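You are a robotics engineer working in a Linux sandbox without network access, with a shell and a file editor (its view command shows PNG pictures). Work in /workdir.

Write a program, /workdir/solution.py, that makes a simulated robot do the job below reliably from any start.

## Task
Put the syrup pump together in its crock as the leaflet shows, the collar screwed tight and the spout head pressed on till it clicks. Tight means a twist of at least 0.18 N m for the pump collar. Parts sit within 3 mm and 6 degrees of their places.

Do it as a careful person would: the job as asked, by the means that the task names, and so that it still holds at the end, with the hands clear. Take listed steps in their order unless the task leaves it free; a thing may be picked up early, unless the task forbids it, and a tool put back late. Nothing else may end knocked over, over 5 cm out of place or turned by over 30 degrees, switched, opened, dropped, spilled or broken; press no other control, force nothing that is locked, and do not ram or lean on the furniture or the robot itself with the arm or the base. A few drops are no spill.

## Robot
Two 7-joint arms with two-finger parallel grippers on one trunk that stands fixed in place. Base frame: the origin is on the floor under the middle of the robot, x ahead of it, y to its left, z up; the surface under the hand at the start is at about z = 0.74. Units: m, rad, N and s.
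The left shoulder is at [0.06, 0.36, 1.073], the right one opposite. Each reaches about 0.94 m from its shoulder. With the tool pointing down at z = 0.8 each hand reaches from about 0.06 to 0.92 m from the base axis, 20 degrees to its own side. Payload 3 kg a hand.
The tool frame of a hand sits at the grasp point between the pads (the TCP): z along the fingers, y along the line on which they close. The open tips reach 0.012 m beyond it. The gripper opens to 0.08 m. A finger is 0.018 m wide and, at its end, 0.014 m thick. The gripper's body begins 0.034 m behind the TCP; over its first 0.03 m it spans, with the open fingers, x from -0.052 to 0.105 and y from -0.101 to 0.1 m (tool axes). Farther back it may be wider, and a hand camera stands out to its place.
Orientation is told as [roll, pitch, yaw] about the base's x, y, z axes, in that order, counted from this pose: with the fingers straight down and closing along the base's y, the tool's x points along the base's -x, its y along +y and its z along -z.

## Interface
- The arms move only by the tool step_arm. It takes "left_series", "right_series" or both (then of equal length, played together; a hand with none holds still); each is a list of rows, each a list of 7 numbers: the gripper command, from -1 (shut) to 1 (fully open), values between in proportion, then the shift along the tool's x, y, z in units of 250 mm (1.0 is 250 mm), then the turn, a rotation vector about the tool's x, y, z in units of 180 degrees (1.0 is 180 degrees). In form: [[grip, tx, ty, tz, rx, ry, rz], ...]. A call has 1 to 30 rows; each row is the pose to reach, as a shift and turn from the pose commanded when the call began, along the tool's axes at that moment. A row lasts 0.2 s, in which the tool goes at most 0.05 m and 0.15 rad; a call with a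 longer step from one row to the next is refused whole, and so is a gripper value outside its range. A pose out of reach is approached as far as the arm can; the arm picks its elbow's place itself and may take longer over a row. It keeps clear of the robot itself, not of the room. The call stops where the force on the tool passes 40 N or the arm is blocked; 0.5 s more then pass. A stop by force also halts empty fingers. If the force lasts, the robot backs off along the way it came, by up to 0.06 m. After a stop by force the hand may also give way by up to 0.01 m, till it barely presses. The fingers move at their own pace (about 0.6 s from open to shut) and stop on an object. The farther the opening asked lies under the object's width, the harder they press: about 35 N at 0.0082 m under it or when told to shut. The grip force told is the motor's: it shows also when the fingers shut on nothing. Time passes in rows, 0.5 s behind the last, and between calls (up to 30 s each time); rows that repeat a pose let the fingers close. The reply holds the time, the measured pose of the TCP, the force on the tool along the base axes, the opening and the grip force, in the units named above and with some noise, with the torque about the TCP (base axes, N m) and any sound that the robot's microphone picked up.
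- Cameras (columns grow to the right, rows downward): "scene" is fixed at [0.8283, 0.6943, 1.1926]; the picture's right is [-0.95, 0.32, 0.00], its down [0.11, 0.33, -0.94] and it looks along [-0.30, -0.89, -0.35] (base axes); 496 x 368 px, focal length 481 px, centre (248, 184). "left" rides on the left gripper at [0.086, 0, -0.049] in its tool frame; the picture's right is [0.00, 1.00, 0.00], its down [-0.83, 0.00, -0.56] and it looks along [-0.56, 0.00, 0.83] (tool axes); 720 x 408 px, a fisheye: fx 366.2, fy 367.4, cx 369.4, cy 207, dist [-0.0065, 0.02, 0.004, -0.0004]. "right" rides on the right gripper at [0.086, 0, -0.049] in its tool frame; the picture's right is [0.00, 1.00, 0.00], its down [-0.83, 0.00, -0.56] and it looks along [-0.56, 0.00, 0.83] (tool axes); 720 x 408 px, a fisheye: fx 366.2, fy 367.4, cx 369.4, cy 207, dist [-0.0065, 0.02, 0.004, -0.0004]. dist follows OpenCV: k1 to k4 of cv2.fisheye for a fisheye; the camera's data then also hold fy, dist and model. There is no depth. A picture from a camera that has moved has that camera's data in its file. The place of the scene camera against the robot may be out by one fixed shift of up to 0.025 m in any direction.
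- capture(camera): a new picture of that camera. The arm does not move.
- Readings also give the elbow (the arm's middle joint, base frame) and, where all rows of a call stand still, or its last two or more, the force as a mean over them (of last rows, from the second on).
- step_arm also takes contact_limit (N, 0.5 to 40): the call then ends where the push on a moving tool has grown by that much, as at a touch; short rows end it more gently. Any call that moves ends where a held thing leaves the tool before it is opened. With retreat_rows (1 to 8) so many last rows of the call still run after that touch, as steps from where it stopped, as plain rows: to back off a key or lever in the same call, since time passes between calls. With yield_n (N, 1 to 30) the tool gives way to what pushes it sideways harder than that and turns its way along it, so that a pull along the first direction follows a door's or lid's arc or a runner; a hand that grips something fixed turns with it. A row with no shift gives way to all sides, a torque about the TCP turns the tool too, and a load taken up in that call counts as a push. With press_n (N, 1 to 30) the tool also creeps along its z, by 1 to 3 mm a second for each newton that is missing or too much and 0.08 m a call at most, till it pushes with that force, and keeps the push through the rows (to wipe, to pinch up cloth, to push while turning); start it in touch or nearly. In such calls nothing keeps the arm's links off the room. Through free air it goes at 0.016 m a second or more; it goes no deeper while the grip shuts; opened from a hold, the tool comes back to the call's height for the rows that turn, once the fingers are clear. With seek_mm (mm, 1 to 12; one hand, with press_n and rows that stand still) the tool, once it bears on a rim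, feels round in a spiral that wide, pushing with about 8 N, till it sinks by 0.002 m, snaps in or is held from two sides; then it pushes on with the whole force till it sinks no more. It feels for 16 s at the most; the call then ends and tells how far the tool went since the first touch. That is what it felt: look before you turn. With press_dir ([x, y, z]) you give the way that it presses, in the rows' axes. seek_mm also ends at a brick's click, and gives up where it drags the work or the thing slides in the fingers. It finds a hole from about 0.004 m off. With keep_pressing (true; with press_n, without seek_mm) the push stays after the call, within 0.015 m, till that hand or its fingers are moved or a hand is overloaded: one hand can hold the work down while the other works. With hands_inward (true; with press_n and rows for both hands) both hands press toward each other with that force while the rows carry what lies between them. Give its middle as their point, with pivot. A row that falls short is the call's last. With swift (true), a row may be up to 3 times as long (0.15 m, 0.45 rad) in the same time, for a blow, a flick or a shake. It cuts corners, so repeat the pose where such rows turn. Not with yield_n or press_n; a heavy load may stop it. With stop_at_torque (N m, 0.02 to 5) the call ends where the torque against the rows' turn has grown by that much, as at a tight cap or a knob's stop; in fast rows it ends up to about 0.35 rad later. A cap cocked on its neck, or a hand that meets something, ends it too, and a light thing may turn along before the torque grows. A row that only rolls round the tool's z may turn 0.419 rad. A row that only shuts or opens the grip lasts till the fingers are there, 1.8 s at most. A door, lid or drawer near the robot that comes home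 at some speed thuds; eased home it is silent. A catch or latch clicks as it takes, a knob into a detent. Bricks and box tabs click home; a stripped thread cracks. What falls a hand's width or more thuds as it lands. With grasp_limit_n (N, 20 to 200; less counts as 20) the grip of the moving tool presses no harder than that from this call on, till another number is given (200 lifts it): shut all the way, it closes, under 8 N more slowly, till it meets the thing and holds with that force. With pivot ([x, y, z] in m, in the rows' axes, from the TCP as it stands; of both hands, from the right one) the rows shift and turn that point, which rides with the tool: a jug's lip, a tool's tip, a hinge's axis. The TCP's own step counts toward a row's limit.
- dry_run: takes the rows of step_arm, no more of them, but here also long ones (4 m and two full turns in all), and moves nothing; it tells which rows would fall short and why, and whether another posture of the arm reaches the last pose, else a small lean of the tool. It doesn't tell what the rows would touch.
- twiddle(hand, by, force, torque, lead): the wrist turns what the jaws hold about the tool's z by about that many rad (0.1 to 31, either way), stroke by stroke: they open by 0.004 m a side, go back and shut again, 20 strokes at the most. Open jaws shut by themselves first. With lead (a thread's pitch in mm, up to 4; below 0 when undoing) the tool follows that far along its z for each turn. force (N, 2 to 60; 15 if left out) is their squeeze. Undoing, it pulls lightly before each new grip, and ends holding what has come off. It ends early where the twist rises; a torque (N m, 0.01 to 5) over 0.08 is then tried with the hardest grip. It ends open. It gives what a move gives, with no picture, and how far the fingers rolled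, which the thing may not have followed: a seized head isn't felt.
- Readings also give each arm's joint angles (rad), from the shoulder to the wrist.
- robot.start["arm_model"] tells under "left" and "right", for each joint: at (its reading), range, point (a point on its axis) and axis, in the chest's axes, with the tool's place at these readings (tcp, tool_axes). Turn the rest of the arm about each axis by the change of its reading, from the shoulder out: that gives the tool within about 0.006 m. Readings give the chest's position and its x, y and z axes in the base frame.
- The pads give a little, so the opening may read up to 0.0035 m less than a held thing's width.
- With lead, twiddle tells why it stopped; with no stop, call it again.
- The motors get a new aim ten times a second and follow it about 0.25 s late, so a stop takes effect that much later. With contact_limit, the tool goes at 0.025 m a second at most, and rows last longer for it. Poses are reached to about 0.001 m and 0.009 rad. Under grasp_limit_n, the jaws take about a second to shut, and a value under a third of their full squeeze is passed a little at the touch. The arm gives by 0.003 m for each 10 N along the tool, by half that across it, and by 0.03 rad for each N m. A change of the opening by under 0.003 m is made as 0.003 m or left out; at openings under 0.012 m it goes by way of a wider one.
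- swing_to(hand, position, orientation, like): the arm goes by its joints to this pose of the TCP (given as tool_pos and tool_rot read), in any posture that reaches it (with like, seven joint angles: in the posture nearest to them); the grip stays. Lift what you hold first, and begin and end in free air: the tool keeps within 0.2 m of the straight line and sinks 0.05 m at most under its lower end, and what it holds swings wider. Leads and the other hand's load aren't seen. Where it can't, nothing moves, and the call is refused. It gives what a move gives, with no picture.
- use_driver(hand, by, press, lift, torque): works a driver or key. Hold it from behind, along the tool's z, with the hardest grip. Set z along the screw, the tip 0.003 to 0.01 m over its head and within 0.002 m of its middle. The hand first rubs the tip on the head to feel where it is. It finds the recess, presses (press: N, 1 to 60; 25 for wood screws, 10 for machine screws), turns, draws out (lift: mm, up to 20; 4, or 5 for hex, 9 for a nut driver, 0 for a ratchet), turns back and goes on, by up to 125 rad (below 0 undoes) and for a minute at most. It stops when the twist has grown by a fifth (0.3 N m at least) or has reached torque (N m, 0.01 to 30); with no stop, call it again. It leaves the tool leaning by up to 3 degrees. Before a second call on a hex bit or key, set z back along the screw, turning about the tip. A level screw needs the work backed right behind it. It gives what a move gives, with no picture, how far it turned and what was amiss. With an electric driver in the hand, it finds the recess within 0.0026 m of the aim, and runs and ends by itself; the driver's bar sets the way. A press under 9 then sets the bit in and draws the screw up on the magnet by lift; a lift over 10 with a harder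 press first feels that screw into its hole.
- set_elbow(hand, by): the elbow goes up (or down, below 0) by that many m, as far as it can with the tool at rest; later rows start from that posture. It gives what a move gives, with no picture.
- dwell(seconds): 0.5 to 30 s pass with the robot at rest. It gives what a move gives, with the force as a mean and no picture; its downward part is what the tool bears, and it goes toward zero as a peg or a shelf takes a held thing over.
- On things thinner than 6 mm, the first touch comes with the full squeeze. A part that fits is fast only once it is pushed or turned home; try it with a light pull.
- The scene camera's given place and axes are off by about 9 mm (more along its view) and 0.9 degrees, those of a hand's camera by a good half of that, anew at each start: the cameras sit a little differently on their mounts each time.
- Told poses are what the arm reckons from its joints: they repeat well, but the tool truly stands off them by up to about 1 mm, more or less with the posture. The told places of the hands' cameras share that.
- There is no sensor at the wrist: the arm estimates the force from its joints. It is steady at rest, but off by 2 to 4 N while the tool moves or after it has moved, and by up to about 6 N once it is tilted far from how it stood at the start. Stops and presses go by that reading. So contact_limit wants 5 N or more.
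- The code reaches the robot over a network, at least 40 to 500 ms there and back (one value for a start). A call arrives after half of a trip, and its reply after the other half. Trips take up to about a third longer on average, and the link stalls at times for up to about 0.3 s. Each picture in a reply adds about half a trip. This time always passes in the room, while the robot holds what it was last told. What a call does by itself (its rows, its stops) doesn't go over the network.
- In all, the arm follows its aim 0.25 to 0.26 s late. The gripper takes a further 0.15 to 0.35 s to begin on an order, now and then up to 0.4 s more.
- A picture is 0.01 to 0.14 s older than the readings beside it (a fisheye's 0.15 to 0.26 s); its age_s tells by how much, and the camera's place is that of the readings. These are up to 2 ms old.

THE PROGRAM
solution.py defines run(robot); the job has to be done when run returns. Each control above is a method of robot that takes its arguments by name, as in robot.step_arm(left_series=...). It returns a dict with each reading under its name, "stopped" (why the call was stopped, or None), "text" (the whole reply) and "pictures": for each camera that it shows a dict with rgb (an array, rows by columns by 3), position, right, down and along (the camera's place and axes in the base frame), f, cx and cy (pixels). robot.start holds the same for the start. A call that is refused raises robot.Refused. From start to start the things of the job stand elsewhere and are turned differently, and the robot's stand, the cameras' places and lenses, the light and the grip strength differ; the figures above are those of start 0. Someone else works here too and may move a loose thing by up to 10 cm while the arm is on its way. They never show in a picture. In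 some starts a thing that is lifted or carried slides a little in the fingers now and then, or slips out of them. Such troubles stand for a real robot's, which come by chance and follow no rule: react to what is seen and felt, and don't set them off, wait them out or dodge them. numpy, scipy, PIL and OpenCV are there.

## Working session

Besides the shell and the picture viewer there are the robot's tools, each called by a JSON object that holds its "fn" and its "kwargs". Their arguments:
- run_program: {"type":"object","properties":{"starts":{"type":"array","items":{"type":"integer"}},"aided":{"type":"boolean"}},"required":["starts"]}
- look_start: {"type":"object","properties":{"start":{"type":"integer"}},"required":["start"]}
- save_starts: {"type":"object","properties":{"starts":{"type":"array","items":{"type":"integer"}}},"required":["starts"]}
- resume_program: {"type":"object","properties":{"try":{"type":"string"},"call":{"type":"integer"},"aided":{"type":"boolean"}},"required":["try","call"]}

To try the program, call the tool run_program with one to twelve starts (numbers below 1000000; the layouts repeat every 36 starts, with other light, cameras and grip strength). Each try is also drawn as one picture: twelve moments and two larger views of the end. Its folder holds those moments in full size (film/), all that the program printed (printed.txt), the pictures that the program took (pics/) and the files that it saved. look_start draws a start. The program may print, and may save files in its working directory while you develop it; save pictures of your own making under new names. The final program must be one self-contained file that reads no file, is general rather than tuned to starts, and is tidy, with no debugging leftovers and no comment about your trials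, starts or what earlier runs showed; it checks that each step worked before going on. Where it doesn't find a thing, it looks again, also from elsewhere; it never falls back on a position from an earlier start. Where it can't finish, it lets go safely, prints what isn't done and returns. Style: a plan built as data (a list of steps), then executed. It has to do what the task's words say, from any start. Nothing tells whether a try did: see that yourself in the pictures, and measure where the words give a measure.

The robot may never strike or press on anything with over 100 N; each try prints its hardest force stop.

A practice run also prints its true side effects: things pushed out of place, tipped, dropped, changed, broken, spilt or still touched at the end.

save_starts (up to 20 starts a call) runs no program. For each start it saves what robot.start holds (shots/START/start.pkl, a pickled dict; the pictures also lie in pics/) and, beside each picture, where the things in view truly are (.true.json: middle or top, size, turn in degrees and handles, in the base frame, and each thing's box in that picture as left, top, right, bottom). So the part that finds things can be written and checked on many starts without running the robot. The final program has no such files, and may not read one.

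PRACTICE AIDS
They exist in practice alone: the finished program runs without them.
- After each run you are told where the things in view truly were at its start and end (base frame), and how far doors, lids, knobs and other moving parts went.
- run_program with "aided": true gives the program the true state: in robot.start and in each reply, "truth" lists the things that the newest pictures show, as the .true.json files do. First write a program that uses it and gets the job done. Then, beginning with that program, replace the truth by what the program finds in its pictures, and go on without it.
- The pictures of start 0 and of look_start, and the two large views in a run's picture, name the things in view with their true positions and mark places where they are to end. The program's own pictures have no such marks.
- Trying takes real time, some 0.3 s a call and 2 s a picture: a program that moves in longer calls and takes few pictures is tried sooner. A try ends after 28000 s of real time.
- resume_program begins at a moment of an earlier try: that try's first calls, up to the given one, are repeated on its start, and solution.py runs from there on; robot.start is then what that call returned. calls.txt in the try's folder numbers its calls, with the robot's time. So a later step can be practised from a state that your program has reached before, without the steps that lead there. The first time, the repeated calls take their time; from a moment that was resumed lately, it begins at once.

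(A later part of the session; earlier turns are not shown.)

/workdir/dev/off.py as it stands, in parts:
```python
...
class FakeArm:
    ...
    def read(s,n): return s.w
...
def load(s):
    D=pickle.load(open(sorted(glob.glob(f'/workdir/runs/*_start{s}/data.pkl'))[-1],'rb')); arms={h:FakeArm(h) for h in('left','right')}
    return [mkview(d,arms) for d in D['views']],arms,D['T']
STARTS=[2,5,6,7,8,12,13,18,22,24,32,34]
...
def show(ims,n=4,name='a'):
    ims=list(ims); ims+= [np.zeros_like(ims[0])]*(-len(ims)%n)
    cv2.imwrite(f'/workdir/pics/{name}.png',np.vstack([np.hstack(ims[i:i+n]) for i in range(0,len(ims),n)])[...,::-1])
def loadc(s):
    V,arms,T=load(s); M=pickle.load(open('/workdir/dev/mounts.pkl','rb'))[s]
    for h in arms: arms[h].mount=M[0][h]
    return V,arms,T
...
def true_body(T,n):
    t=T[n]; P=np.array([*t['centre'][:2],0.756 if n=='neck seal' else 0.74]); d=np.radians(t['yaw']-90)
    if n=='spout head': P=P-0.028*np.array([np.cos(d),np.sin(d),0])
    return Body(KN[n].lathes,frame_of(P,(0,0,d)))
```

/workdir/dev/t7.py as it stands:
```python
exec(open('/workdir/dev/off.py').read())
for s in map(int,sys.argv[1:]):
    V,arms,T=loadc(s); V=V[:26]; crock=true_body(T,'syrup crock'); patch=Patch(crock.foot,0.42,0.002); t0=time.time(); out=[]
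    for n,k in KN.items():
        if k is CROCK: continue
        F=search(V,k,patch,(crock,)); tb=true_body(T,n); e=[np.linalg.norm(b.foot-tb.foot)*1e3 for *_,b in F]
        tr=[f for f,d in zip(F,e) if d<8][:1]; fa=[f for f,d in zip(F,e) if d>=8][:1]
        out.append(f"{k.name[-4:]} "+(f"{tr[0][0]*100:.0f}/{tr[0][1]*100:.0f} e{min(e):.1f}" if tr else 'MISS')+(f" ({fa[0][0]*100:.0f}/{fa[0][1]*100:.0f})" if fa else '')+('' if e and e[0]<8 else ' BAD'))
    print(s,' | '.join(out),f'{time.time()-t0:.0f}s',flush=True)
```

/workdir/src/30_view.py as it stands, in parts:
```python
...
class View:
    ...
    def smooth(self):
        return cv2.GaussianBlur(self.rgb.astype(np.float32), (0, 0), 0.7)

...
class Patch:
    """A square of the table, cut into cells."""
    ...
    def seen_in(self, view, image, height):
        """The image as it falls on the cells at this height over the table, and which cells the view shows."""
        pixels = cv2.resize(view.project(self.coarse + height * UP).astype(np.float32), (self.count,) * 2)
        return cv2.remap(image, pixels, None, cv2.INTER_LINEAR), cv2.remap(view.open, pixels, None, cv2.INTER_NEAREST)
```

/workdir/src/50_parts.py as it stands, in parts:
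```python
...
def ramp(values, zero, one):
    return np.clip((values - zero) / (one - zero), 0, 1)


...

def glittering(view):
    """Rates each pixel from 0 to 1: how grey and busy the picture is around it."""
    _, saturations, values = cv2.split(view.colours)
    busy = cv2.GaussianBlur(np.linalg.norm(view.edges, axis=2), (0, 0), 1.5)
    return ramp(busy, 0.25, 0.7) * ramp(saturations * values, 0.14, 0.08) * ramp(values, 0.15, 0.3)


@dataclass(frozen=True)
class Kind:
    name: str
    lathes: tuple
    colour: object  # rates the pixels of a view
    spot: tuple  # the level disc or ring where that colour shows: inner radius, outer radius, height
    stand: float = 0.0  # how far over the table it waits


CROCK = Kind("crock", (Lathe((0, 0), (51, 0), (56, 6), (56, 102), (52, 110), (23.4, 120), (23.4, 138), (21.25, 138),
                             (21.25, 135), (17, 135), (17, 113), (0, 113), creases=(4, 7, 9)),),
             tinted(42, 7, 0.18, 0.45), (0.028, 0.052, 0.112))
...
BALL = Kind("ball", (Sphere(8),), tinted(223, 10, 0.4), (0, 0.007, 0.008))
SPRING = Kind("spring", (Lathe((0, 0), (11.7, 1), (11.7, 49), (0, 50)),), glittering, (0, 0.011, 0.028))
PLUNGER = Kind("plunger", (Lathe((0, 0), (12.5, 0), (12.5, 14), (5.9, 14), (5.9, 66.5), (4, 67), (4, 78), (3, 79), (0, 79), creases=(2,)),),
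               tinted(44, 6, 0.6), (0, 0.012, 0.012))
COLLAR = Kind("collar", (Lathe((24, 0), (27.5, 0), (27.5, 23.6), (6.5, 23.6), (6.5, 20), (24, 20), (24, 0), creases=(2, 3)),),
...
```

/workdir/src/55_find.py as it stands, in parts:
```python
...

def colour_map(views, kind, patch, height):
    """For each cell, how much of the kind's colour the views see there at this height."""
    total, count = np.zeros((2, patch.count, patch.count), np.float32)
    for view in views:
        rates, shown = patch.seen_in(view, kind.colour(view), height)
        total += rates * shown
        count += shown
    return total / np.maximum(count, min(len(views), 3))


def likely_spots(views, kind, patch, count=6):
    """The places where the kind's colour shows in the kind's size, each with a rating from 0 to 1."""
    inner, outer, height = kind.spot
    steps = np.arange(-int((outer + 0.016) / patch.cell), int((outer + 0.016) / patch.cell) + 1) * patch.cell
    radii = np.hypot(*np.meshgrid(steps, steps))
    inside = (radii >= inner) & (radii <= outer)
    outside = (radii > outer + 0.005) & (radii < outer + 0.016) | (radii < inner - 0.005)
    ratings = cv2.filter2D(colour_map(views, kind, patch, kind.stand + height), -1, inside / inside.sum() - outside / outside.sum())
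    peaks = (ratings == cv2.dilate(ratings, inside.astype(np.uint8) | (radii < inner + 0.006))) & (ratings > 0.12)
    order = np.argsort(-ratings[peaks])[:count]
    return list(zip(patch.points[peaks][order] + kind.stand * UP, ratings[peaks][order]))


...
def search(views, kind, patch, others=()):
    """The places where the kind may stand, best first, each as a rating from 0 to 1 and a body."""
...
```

View /workdir/pics/a.png

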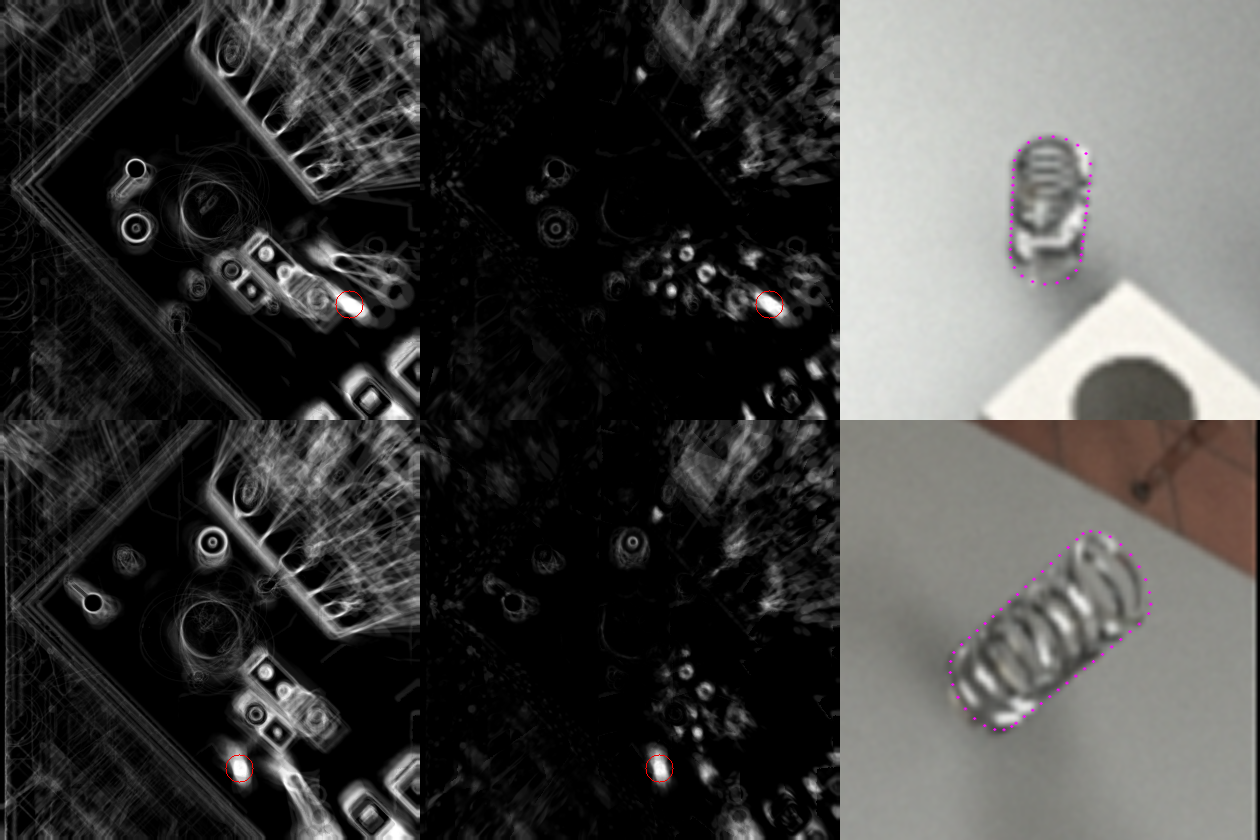

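```bash
cd /workdir && python - <<'E'
s=open('src/50_parts.py').read()
a=s.index('def glittering'); b=s.index('@dataclass')
s=s[:a]+'''def glittering(view):
    """Rates each pixel from 0 to 1: how grey the picture is around it, and how busy in all directions."""
    _, saturations, values = cv2.split(view.colours)
    along_x, along_y = (cv2.Sobel(np.log(values + 0.1), cv2.CV_32F, k, 1 - k, scale=1 / 8) for k in (1, 0))
    xx, yy, xy, tint, light = (cv2.GaussianBlur(image, (0, 0), 2) for image in (
        along_x ** 2, along_y ** 2, along_x * along_y, saturations * values, values))
    busy = np.sqrt(np.maximum((xx + yy) / 2 - np.hypot((xx - yy) / 2, xy), 0))
    return ramp(busy, 0.012, 0.04) * ramp(tint, 0.12, 0.07) * ramp(light, 0.25, 0.4)


'''+s[b:]
s=s.replace('(0, 0.011, 0.028))','(0, 0.010, 0.012, 0.027, 0.042))').replace('(0, 0.012, 0.012))','(0, 0.006, 0.015, 0.04, 0.065))')
s=s.replace('the level disc or ring where that colour shows: inner radius, outer radius, height','the level discs or rings where that colour shows: inner radius, outer radius, heights')
open('src/50_parts.py','w').write(s)
s=open('src/55_find.py').read()
s=s.replace('''def colour_map(views, kind, patch, height):
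    """For each cell, how much of the kind's colour the views see there at this height."""
    total, count = np.zeros((2, patch.count, patch.count), np.float32)
    for view in views:
        rates, shown = patch.seen_in(view, kind.colour(view), height)
        total += rates * shown
        count += shown
    return total / np.maximum(count, min(len(views), 3))
''','''def colour_map(views, kind, patch, heights):
    """For each cell, how much of the kind's colour the views see there at these heights."""
    total, count = np.zeros((2, patch.count, patch.count), np.float32)
    for view in views:
        image = kind.colour(view)
        for height in heights:
            rates, shown = patch.seen_in(view, image, height)
            total += rates * shown
            count += shown
    return total / np.maximum(count, len(heights) * min(len(views), 2))
''')
s=s.replace('inner, outer, height = kind.spot','inner, outer, *heights = kind.spot').replace('kind.stand + height)','kind.stand + np.array(heights))').replace('count=6):\n    """The places','count=8):\n    """The places')
open('src/55_find.py','w').write(s)
E
cat > dev/t9.py <<'E'
exec(open('/workdir/dev/off.py').read())
for s in STARTS+[21,11,29]:
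    V,arms,T=load(s); tb=true_body(T,'syrup crock'); F=search(V[:2],CROCK,Patch((0.6,0),0.55,0.004))
    print(s,[(round(a,2),round(b,2),round(np.linalg.norm(c.foot-tb.foot)*1e3)) for a,b,c in F[:3]])
E
python dev/t9.py; sed -i 's/if k is CROCK: continue/if k is CROCK or (os.environ.get("K") and k.name not in os.environ["K"]): continue/; 1a import os' dev/t7.py; export K="spring plunger"; (python dev/t7.py 2 5 6 7 8 12 13 > /tmp/a.txt 2>&1 & python dev/t7.py 18 22 24 32 34 21 11 29 > /tmp/b.txt 2>&1; wait); cat /tmp/a.txt /tmp/b.txt
```

```text
2 [(0.45, 0.79, 7), (0.14, 0.03, 199)]
5 [(0.45, 0.46, 8), (0.23, 0.1, 217), (0.12, 0.18, 298)]
6 [(0.43, 0.58, 6), (0.12, 0.08, 242)]
7 [(0.49, 0.71, 3)]
8 [(0.23, 0.63, 6), (0.12, 0.19, 243), (0.16, 0.08, 165)]
12 [(0.24, 0.74, 6), (0.13, 0.09, 182), (0.13, 0.08, 191)]
13 [(0.35, 0.4, 18), (0.14, 0.02, 185)]
18 [(0.31, 0.33, 12), (0.14, 0.07, 190)]
22 [(0.34, 0.53, 3), (0.17, -0.01, 152)]
24 [(0.39, 0.53, 3), (0.2, 0.06, 194), (0.13, 0.06, 190)]
32 [(0.26, 0.77, 6), (0.13, 0.11, 262), (0.21, 0.07, 208)]
34 [(0.42, 0.49, 5), (0.12, 0.09, 217)]
21 [(0.52, 0.68, 5), (0.13, 0.01, 214)]
11 [(0.42, 0.47, 9)]
29 [(0.53, 0.49, 8)]
2 ring 55/63 e0.8 (22/25) | nger 69/83 e1.2 2s
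5 ring 58/50 e2.0 (29/28) | nger 70/82 e0.6 2s
6 ring 61/71 e1.6 (24/26) | nger 70/73 e1.5 2s
7 ring 56/64 e2.1 (21/28) | nger 67/88 e1.4 2s
8 ring 43/72 e1.0 (24/26) | nger 68/86 e2.1 2s
12 ring 58/54 e0.9 (24/27) | nger 65/81 e0.8 2s
13 ring 53/62 e0.7 (27/23) | nger 71/65 e0.7 1s
18 ring 58/39 e2.2 (25/26) | nger 69/76 e0.6 2s
22 ring 55/67 e1.6 (21/25) | nger 70/80 e0.2 2s
24 ring 56/60 e0.7 (25/29) | nger 71/86 e0.8 1s
32 ring 58/66 e1.4 (38/20) | nger 64/78 e0.6 1s
34 ring 59/62 e1.2 (27/21) | nger 40/46 e1.3 (12/10) 2s
21 ring 57/59 e0.7 (28/19) | nger 59/84 e0.6 2s
11 ring 57/64 e0.6 (23/30) | nger 69/85 e0.2 2s
29 ring 49/67 e1.1 (31/19) | nger 72/72 e1.2 1s
```

```bash
cd /workdir && cat > dev/t10.py <<'E'
exec(open('/workdir/dev/off.py').read())
def sweep(V,patch,hs):
    out=[]
    imgs=[np.log(v.smooth.mean(2)+20) for v in V]
    for h in hs:
        G=np.zeros((patch.count,patch.count,2),'f4'); D=G.copy(); N=np.zeros(G.shape[:2],'f4'); E=N.copy()
        for v,im in zip(V,imgs):
            a,sh=patch.seen_in(v,im,h); sh=cv2.erode(sh,np.ones((3,3)))
            gx,gy=(cv2.Sobel(a,cv2.CV_32F,k,1-k,scale=1/8) for k in(1,0)); m=gx*gx+gy*gy; w=sh/(m+0.02**2)
            sq=np.sqrt(w); G[...,0]+=gx*sq; G[...,1]+=gy*sq; D[...,0]+=(gx*gx-gy*gy)*w; D[...,1]+=2*gx*gy*w; N+=sh
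        out.append(((G**2).sum(2)/np.maximum(N,5)**2,np.hypot(D[...,0],D[...,1])/np.maximum(N,5),N))
    return [np.array(x) for x in zip(*out)]
ims=[]
for s in map(int,sys.argv[1:]):
    V,arms,T=loadc(s); V=V[:26]; crock=true_body(T,'syrup crock'); patch=Patch(crock.foot,0.45,0.002); hs=np.arange(-0.02,0.29,0.004); t=time.time()
    G,D,N=sweep(V,patch,hs); print(time.time()-t); pickle.dump((G.astype('f2'),D.astype('f2'),N.astype('u1'),hs),open(f'/tmp/sw{s}.pkl','wb'))
    for S,th in((G,0.35),(D,0.5)):
        S=np.array([cv2.GaussianBlur(x,(0,0),1.0) for x in S]); b=S.argmax(0); m=S.max(0)
        im=cv2.applyColorMap(np.clip((hs[b]+0.02)/0.31*255,0,255).astype('u1'),cv2.COLORMAP_TURBO)[...,::-1]*(m>th)[...,None]; im=np.ascontiguousarray(im)
        for n in('drying block','syrup pump leaflet','valve rest'):
            if n in T:
                t=T[n]; c=np.array(t['centre'][:2]); a=np.radians(t['yaw']); u=np.array([np.cos(a),np.sin(a)]); w=np.array([-u[1],u[0]]); sx,sy=np.array(t['size'][:2])/2
                cv2.polylines(im,[np.array([(c+i*sx*u+j*sy*w-patch.points[0,0,:2])/patch.cell for i,j in((1,1),(1,-1),(-1,-1),(-1,1))]).astype(int)],True,(120,120,120))
        ims.append(cv2.resize(im,None,fx=1.6,fy=1.6,interpolation=cv2.INTER_NEAREST))
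show(ims,2)
E
python dev/t10.py 24 5
```

```text
5.797735214233398
5.997900009155273
```

View /workdir/pics/a.png

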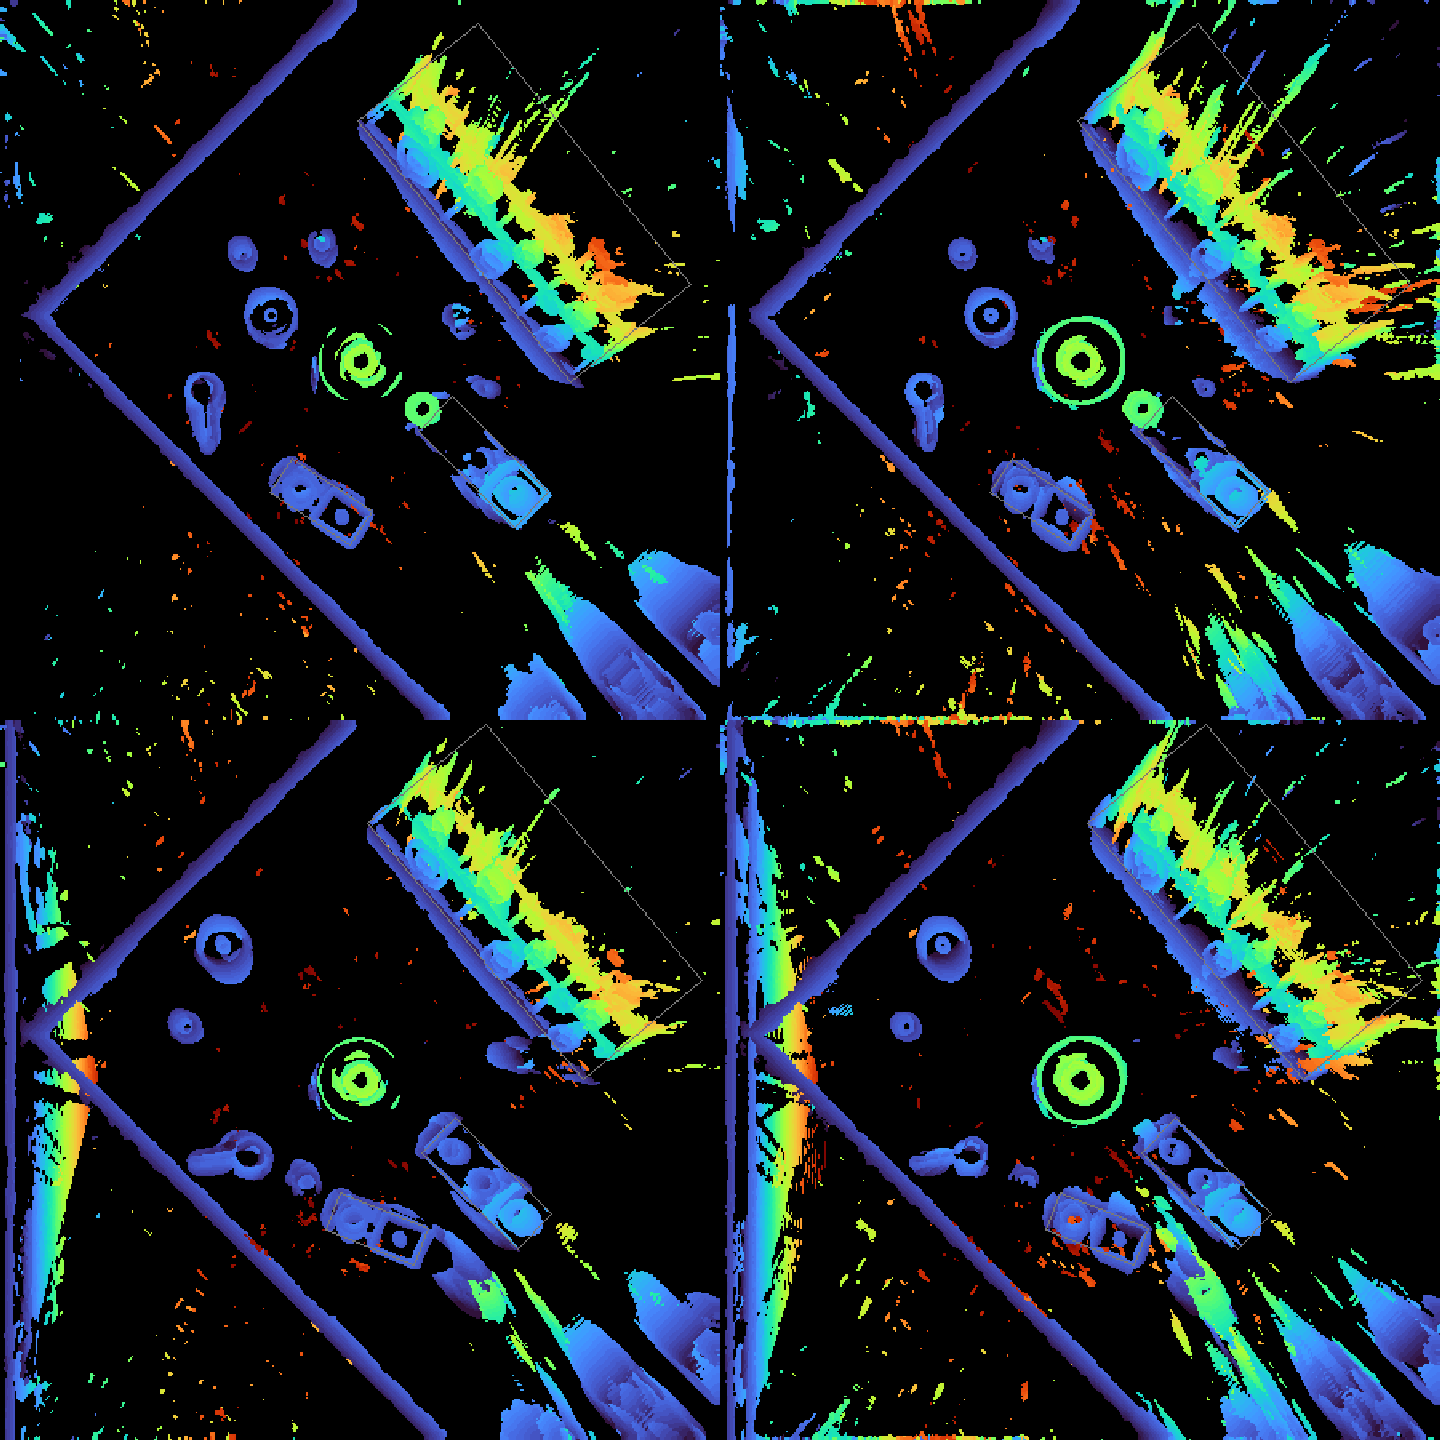

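```bash
cd /workdir && ls -la . src dev && cat src/00_head.py src/10_arm.py src/20_space.py
```

```text
.:
total 88
drwxr-xr-x  9 agent agent  4096 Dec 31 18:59 .
drwxr-xr-x 22 root  root   4096 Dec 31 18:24 ..
drwxr-xr-x  2 agent agent  4096 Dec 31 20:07 __pycache__
drwxr-xr-x  2 agent agent  4096 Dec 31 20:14 dev
drwxr-xr-x  2 agent agent  4096 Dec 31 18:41 pics
drwxr-xr-x 40 agent agent  4096 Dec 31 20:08 runs
drwxr-xr-x 38 agent agent  4096 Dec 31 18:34 shots
-rw-r--r--  1 agent agent 13218 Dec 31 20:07 solution.py
drwxr-xr-x  2 agent agent  4096 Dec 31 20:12 src
drwxr-xr-x  3 agent agent  4096 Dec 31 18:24 start0
-rw-r--r--  1 agent agent   580 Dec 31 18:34 tab.py
-rw-r--r--  1 agent agent 31796 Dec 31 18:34 tab.txt

dev:
total 160
drwxr-xr-x 2 agent agent  4096 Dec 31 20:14 .
drwxr-xr-x 9 agent agent  4096 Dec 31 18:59 ..
-rw-r--r-- 1 agent agent  3988 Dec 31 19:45 aid.py
-rw-r--r-- 1 agent agent  1448 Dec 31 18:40 base0.py
-rw-r--r-- 1 agent agent  3106 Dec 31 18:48 base1.py
-rw-r--r-- 1 agent agent  1447 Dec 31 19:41 c1.py
-rw-r--r-- 1 agent agent  2313 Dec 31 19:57 c2.py
-rw-r--r-- 1 agent agent  1930 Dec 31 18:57 cam.py
-rw-r--r-- 1 agent agent   509 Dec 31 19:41 dsheet.py
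-rw-r--r-- 1 agent agent   996 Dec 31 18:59 e1.py
-rw-r--r-- 1 agent agent  2380 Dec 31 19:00 e2.py
-rw-r--r-- 1 agent agent   873 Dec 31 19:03 e3.py
-rw-r--r-- 1 agent agent   914 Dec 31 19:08 e4.py
-rw-r--r-- 1 agent agent  1091 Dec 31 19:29 e5.py
-rw-r--r-- 1 agent agent  1040 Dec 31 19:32 e6.py
-rw-r--r-- 1 agent agent  1172 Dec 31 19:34 e7.py
-rw-r--r-- 1 agent agent  1147 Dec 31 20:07 e8.py
-rw-r--r-- 1 agent agent  1748 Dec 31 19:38 lay.py
-rwxr-xr-x 1 agent agent   174 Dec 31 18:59 mk.sh
-rw-r--r-- 1 agent agent 15079 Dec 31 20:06 mounts.pkl
-rw-r--r-- 1 agent agent  3572 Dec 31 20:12 off.py
-rw-r--r-- 1 agent agent   642 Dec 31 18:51 sh.py
-rw-r--r-- 1 agent agent  1174 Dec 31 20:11 shapes.py
-rw-r--r-- 1 agent agent   619 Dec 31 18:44 sheet.py
-rw-r--r-- 1 agent agent  2511 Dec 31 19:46 sift.py
-rw-r--r-- 1 agent agent   946 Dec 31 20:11 t1.py
-rw-r--r-- 1 agent agent  1860 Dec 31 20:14 t10.py
-rw-r--r-- 1 agent agent   647 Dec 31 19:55 t2.py
-rw-r--r-- 1 agent agent  1548 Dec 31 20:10 t3.py
-rw-r--r-- 1 agent agent  1173 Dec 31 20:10 t4.py
-rw-r--r-- 1 agent agent   864 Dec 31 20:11 t5.py
-rw-r--r-- 1 agent agent  1758 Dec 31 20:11 t6.py
-rw-r--r-- 1 agent agent   794 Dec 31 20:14 t7.py
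-rw-r--r-- 1 agent agent  1067 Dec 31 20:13 t8.py
-rw-r--r-- 1 agent agent   270 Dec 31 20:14 t9.py
-rw-r--r-- 1 agent agent   509 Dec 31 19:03 take.py
-rw-r--r-- 1 agent agent  1897 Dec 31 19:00 true.py

src:
total 48
drwxr-xr-x 2 agent agent 4096 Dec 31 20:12 .
drwxr-xr-x 9 agent agent 4096 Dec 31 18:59 ..
-rw-r--r-- 1 agent agent  392 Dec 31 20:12 00_head.py
-rw-r--r-- 1 agent agent 3856 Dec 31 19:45 10_arm.py
-rw-r--r-- 1 agent agent 3830 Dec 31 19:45 20_space.py
-rw-r--r-- 1 agent agent 4800 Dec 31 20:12 30_view.py
-rw-r--r-- 1 agent agent 9140 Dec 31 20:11 40_shape.py
-rw-r--r-- 1 agent agent 3536 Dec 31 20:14 50_parts.py
-rw-r--r-- 1 agent agent 3836 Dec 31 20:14 55_find.py
"""Assembles the syrup pump in its crock, in the order that the leaflet shows."""
from dataclasses import dataclass, field
from functools import cached_property

import cv2
import numpy as np
from scipy.ndimage import gaussian_filter1d
from scipy.spatial.transform import Rotation

UP = np.array([0.0, 0.0, 1.0])
TABLE_Z = 0.74


class Trouble(Exception):
    """A step can't be finished."""
# ---------------------------------------------------------------- arms

FINGERS_DOWN = np.diag([-1.0, 1.0, -1.0])
SHOULDERS = {"left": np.array([0.06, 0.36, 1.073]), "right": np.array([0.06, -0.36, 1.073])}


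def pose_of(point, pitch=0.0, yaw=0.0, roll=0.0):
    """A pose is [x, y, z, roll, pitch, yaw]; its yaw isn't wrapped, as the wrist can't wrap."""
    return np.array([*point, roll, pitch, yaw], float)


def axes_of(pose):
    return Rotation.from_euler("xyz", pose[..., 3:]).as_matrix() @ FINGERS_DOWN


def shifted(pose, by):
    return pose + np.concatenate([by, np.zeros(3)])


def wrap(angle):
    return (angle + np.pi) % (2 * np.pi) - np.pi


def between(start, end, step, turn):
    """Poses from start (left out) to end, at most step m and turn rad apart."""
    change = end - start
    count = int(np.ceil(max(np.linalg.norm(change[:3]) / step, np.abs(change[3:]).sum() / turn, 1)))
    return [start + change * k / count for k in range(1, count + 1)]


class Link:
    """Calls the robot and keeps its newest readings."""

    def __init__(self, robot):
        self.robot = robot
        self.readings = dict(robot.start)

    def call(self, control, **arguments):
        reply = getattr(self.robot, control)(**arguments)
        self.readings.update(reply)
        return reply


class Arm:
    """Moves one hand to poses given in the base frame."""

    def __init__(self, link, side):
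        self.link, self.side = link, side
        self.shoulder = SHOULDERS[side]
        self.aim = np.zeros(6)
        self.aim = self.pose()
        self.grip = 1.0
        self.mount = np.eye(4)

    def read(self, name):
        return np.array(self.link.readings[f"{self.side}_{name}"], float)

    def pose(self):
        pose = np.concatenate([self.read("tool_pos"), self.read("tool_rot")])
        pose[5] = self.aim[5] + wrap(pose[5] - self.aim[5])
        return pose

    def rows(self, poses):
        axes = axes_of(self.aim)
        shifts = (np.array(poses)[:, :3] - self.aim[:3]) @ axes / 0.25
        turns = Rotation.from_matrix(axes.T @ axes_of(np.array(poses))).as_rotvec() / np.pi
        return [[self.grip, *map(float, s), *map(float, t)] for s, t in zip(shifts, turns)]

    def follow(self, poses, **options):
        """Plays the poses, one a row. Returns why the arm stopped early, or None."""
        for first in range(0, len(poses), 20):
            part = poses[first:first + 20]
            reply = self.link.call("step_arm", **{f"{self.side}_series": self.rows(part)}, **options)
            self.aim = part[-1].copy()
            if reply["stopped"] or "press_n" in options:
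                self.aim = self.pose()
            if reply["stopped"]:
                return reply["stopped"]
        return None

    def go(self, *stations, step=0.04, turn=0.13, **options):
        poses, last = [], self.aim
        for station in stations:
            poses += between(last, station, step, turn)
            last = station
        return self.follow(poses, **options)

    def locate(self, point):
        """Where a point that is fixed in the tool frame is now."""
        pose = self.pose()
        return pose[:3] + axes_of(pose) @ point

    def bring(self, point, target, step=0.01, within=0.0003, tries=3):
        """Shifts the hand till a point of the tool frame is at the target; joint friction needs the repeats."""
        for _ in range(tries):
            miss = target - self.locate(point)
            if np.linalg.norm(miss[:2]) < within and abs(miss[2]) < 2 * within:
                break
            stopped = self.go(shifted(self.aim, miss), step=step)
            if stopped:
                return stopped
        return None

    def jaws(self, width, rows=2, **options):
        self.grip = float(np.clip(width / 0.04 - 1, -1, 1))
        return self.follow([self.aim] * rows, **options)
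# ---------------------------------------------------------------- clearance

# The hand without its fingers, as boxes in the tool frame: (x0, x1, y0, y1, z0, z1).
HAND_BOXES = [
    (-0.021, 0.021, -0.104, 0.104, -0.125, -0.034),  # body
    (-0.053, -0.020, -0.018, 0.018, -0.090, -0.039),  # box on its back
    (0.070, 0.110, -0.018, 0.018, -0.087, -0.042),  # camera
    (0.020, 0.080, -0.009, 0.009, -0.102, -0.062),  # camera's stalk
    (-0.046, 0.046, -0.046, 0.046, -0.280, -0.090),  # wrist
    (-0.028, 0.028, 0.030, 0.096, -0.162, -0.110),  # wrist's handle
]
UPPER_ARM, FOREARM, WRIST_BACK, WRIST_OUT = 0.3266, 0.3928, 0.207, 0.088
ARM_RADIUS = 0.068
ROLL_RANGE = {"left": (-3.64, 2.07), "right": (-2.07, 3.64)}


def hand_boxes(width):
    half = width / 2
    fingers = [(-0.009, 0.009, half, half + 0.015, -0.008, 0.012), (-0.011, 0.011, half + 0.004, half + 0.027, -0.034, -0.008)]
    fingers += [(x0, x1, -y1, -y0, z0, z1) for x0, x1, y0, y1, z0, z1 in fingers]
    return np.array(HAND_BOXES + fingers).reshape(-1, 3, 2)


def arm_joints(shoulder, pose):
    """Elbow and wrist for this tool pose with the elbow up, and the arm's spare reach."""
    along = axes_of(pose)[:, 2]
    hub = pose[:3] - WRIST_BACK * along
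    out = hub - shoulder
    out -= (out @ along) * along
    wrist = hub - WRIST_OUT * out / np.linalg.norm(out)
    span = np.linalg.norm(wrist - shoulder)
    way = (wrist - shoulder) / span
    ahead = min((span ** 2 + UPPER_ARM ** 2 - FOREARM ** 2) / (2 * span), UPPER_ARM)
    above = UP - way[2] * way
    elbow = shoulder + ahead * way + np.sqrt(UPPER_ARM ** 2 - ahead ** 2) * above / np.linalg.norm(above)
    return elbow, wrist, UPPER_ARM + FOREARM - span


def nominal_yaw(shoulder, point):
    """The yaw at which the last joint is at zero."""
    return np.arctan2(point[1] - shoulder[1], point[0] - shoulder[0])


def in_reach(arm, pose, spare=0.004):
    low, high = ROLL_RANGE[arm.side]
    roll = pose[5] - nominal_yaw(arm.shoulder, pose)
    return low + 0.25 < roll < high - 0.25 and arm_joints(arm.shoulder, pose)[2] > spare


def clearance(arm, pose, width, points):
    """The least distance of hand and forearm from the points, and of the hand's body from the table."""
    axes, boxes = axes_of(pose), hand_boxes(width)
    body = boxes[:len(HAND_BOXES)] * axes[2][None, :, None]
    least = pose[2] + body.min(2).sum(1).min() - TABLE_Z
    if len(points):
        local = (points - pose[:3]) @ axes
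        local = local[(np.abs(local[:, :2]) < 0.15).all(1) & (local[:, 2] < 0.05)]
        if len(local):
            outside = np.maximum(boxes[None, :, :, 0] - local[:, None], local[:, None] - boxes[None, :, :, 1])
            gaps = np.linalg.norm(np.maximum(outside, 0), axis=2) + np.minimum(outside.max(2), 0)
            least = min(least, gaps.min())
        elbow, wrist, _ = arm_joints(arm.shoulder, pose)
        tall = points[points[:, 2] > min(wrist[2], elbow[2]) - ARM_RADIUS - 0.04]
        if len(tall):
            limb = elbow - wrist
            share = np.clip((tall - wrist) @ limb / (limb @ limb), 0, 1)
            least = min(least, np.linalg.norm(tall - wrist - share[:, None] * limb, axis=1).min() - ARM_RADIUS)
    return least


def lathe_points(profile, spacing=0.007):
    """Points on the surface that a profile of (radius, height) sweeps about the z axis."""
    points = []
    for (r0, z0), (r1, z1) in zip(profile, profile[1:]):
        for share in np.linspace(0, 1, int(np.hypot(r1 - r0, z1 - z0) / spacing) + 2):
            radius = r0 + share * (r1 - r0)
            angles = np.linspace(0, 2 * np.pi, int(2 * np.pi * radius / spacing) + 4, endpoint=False)
            points.append(np.column_stack([radius * np.cos(angles), radius * np.sin(angles), np.full_like(angles, z0 + share * (z1 - z0))]))
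    return np.vstack(points)
```

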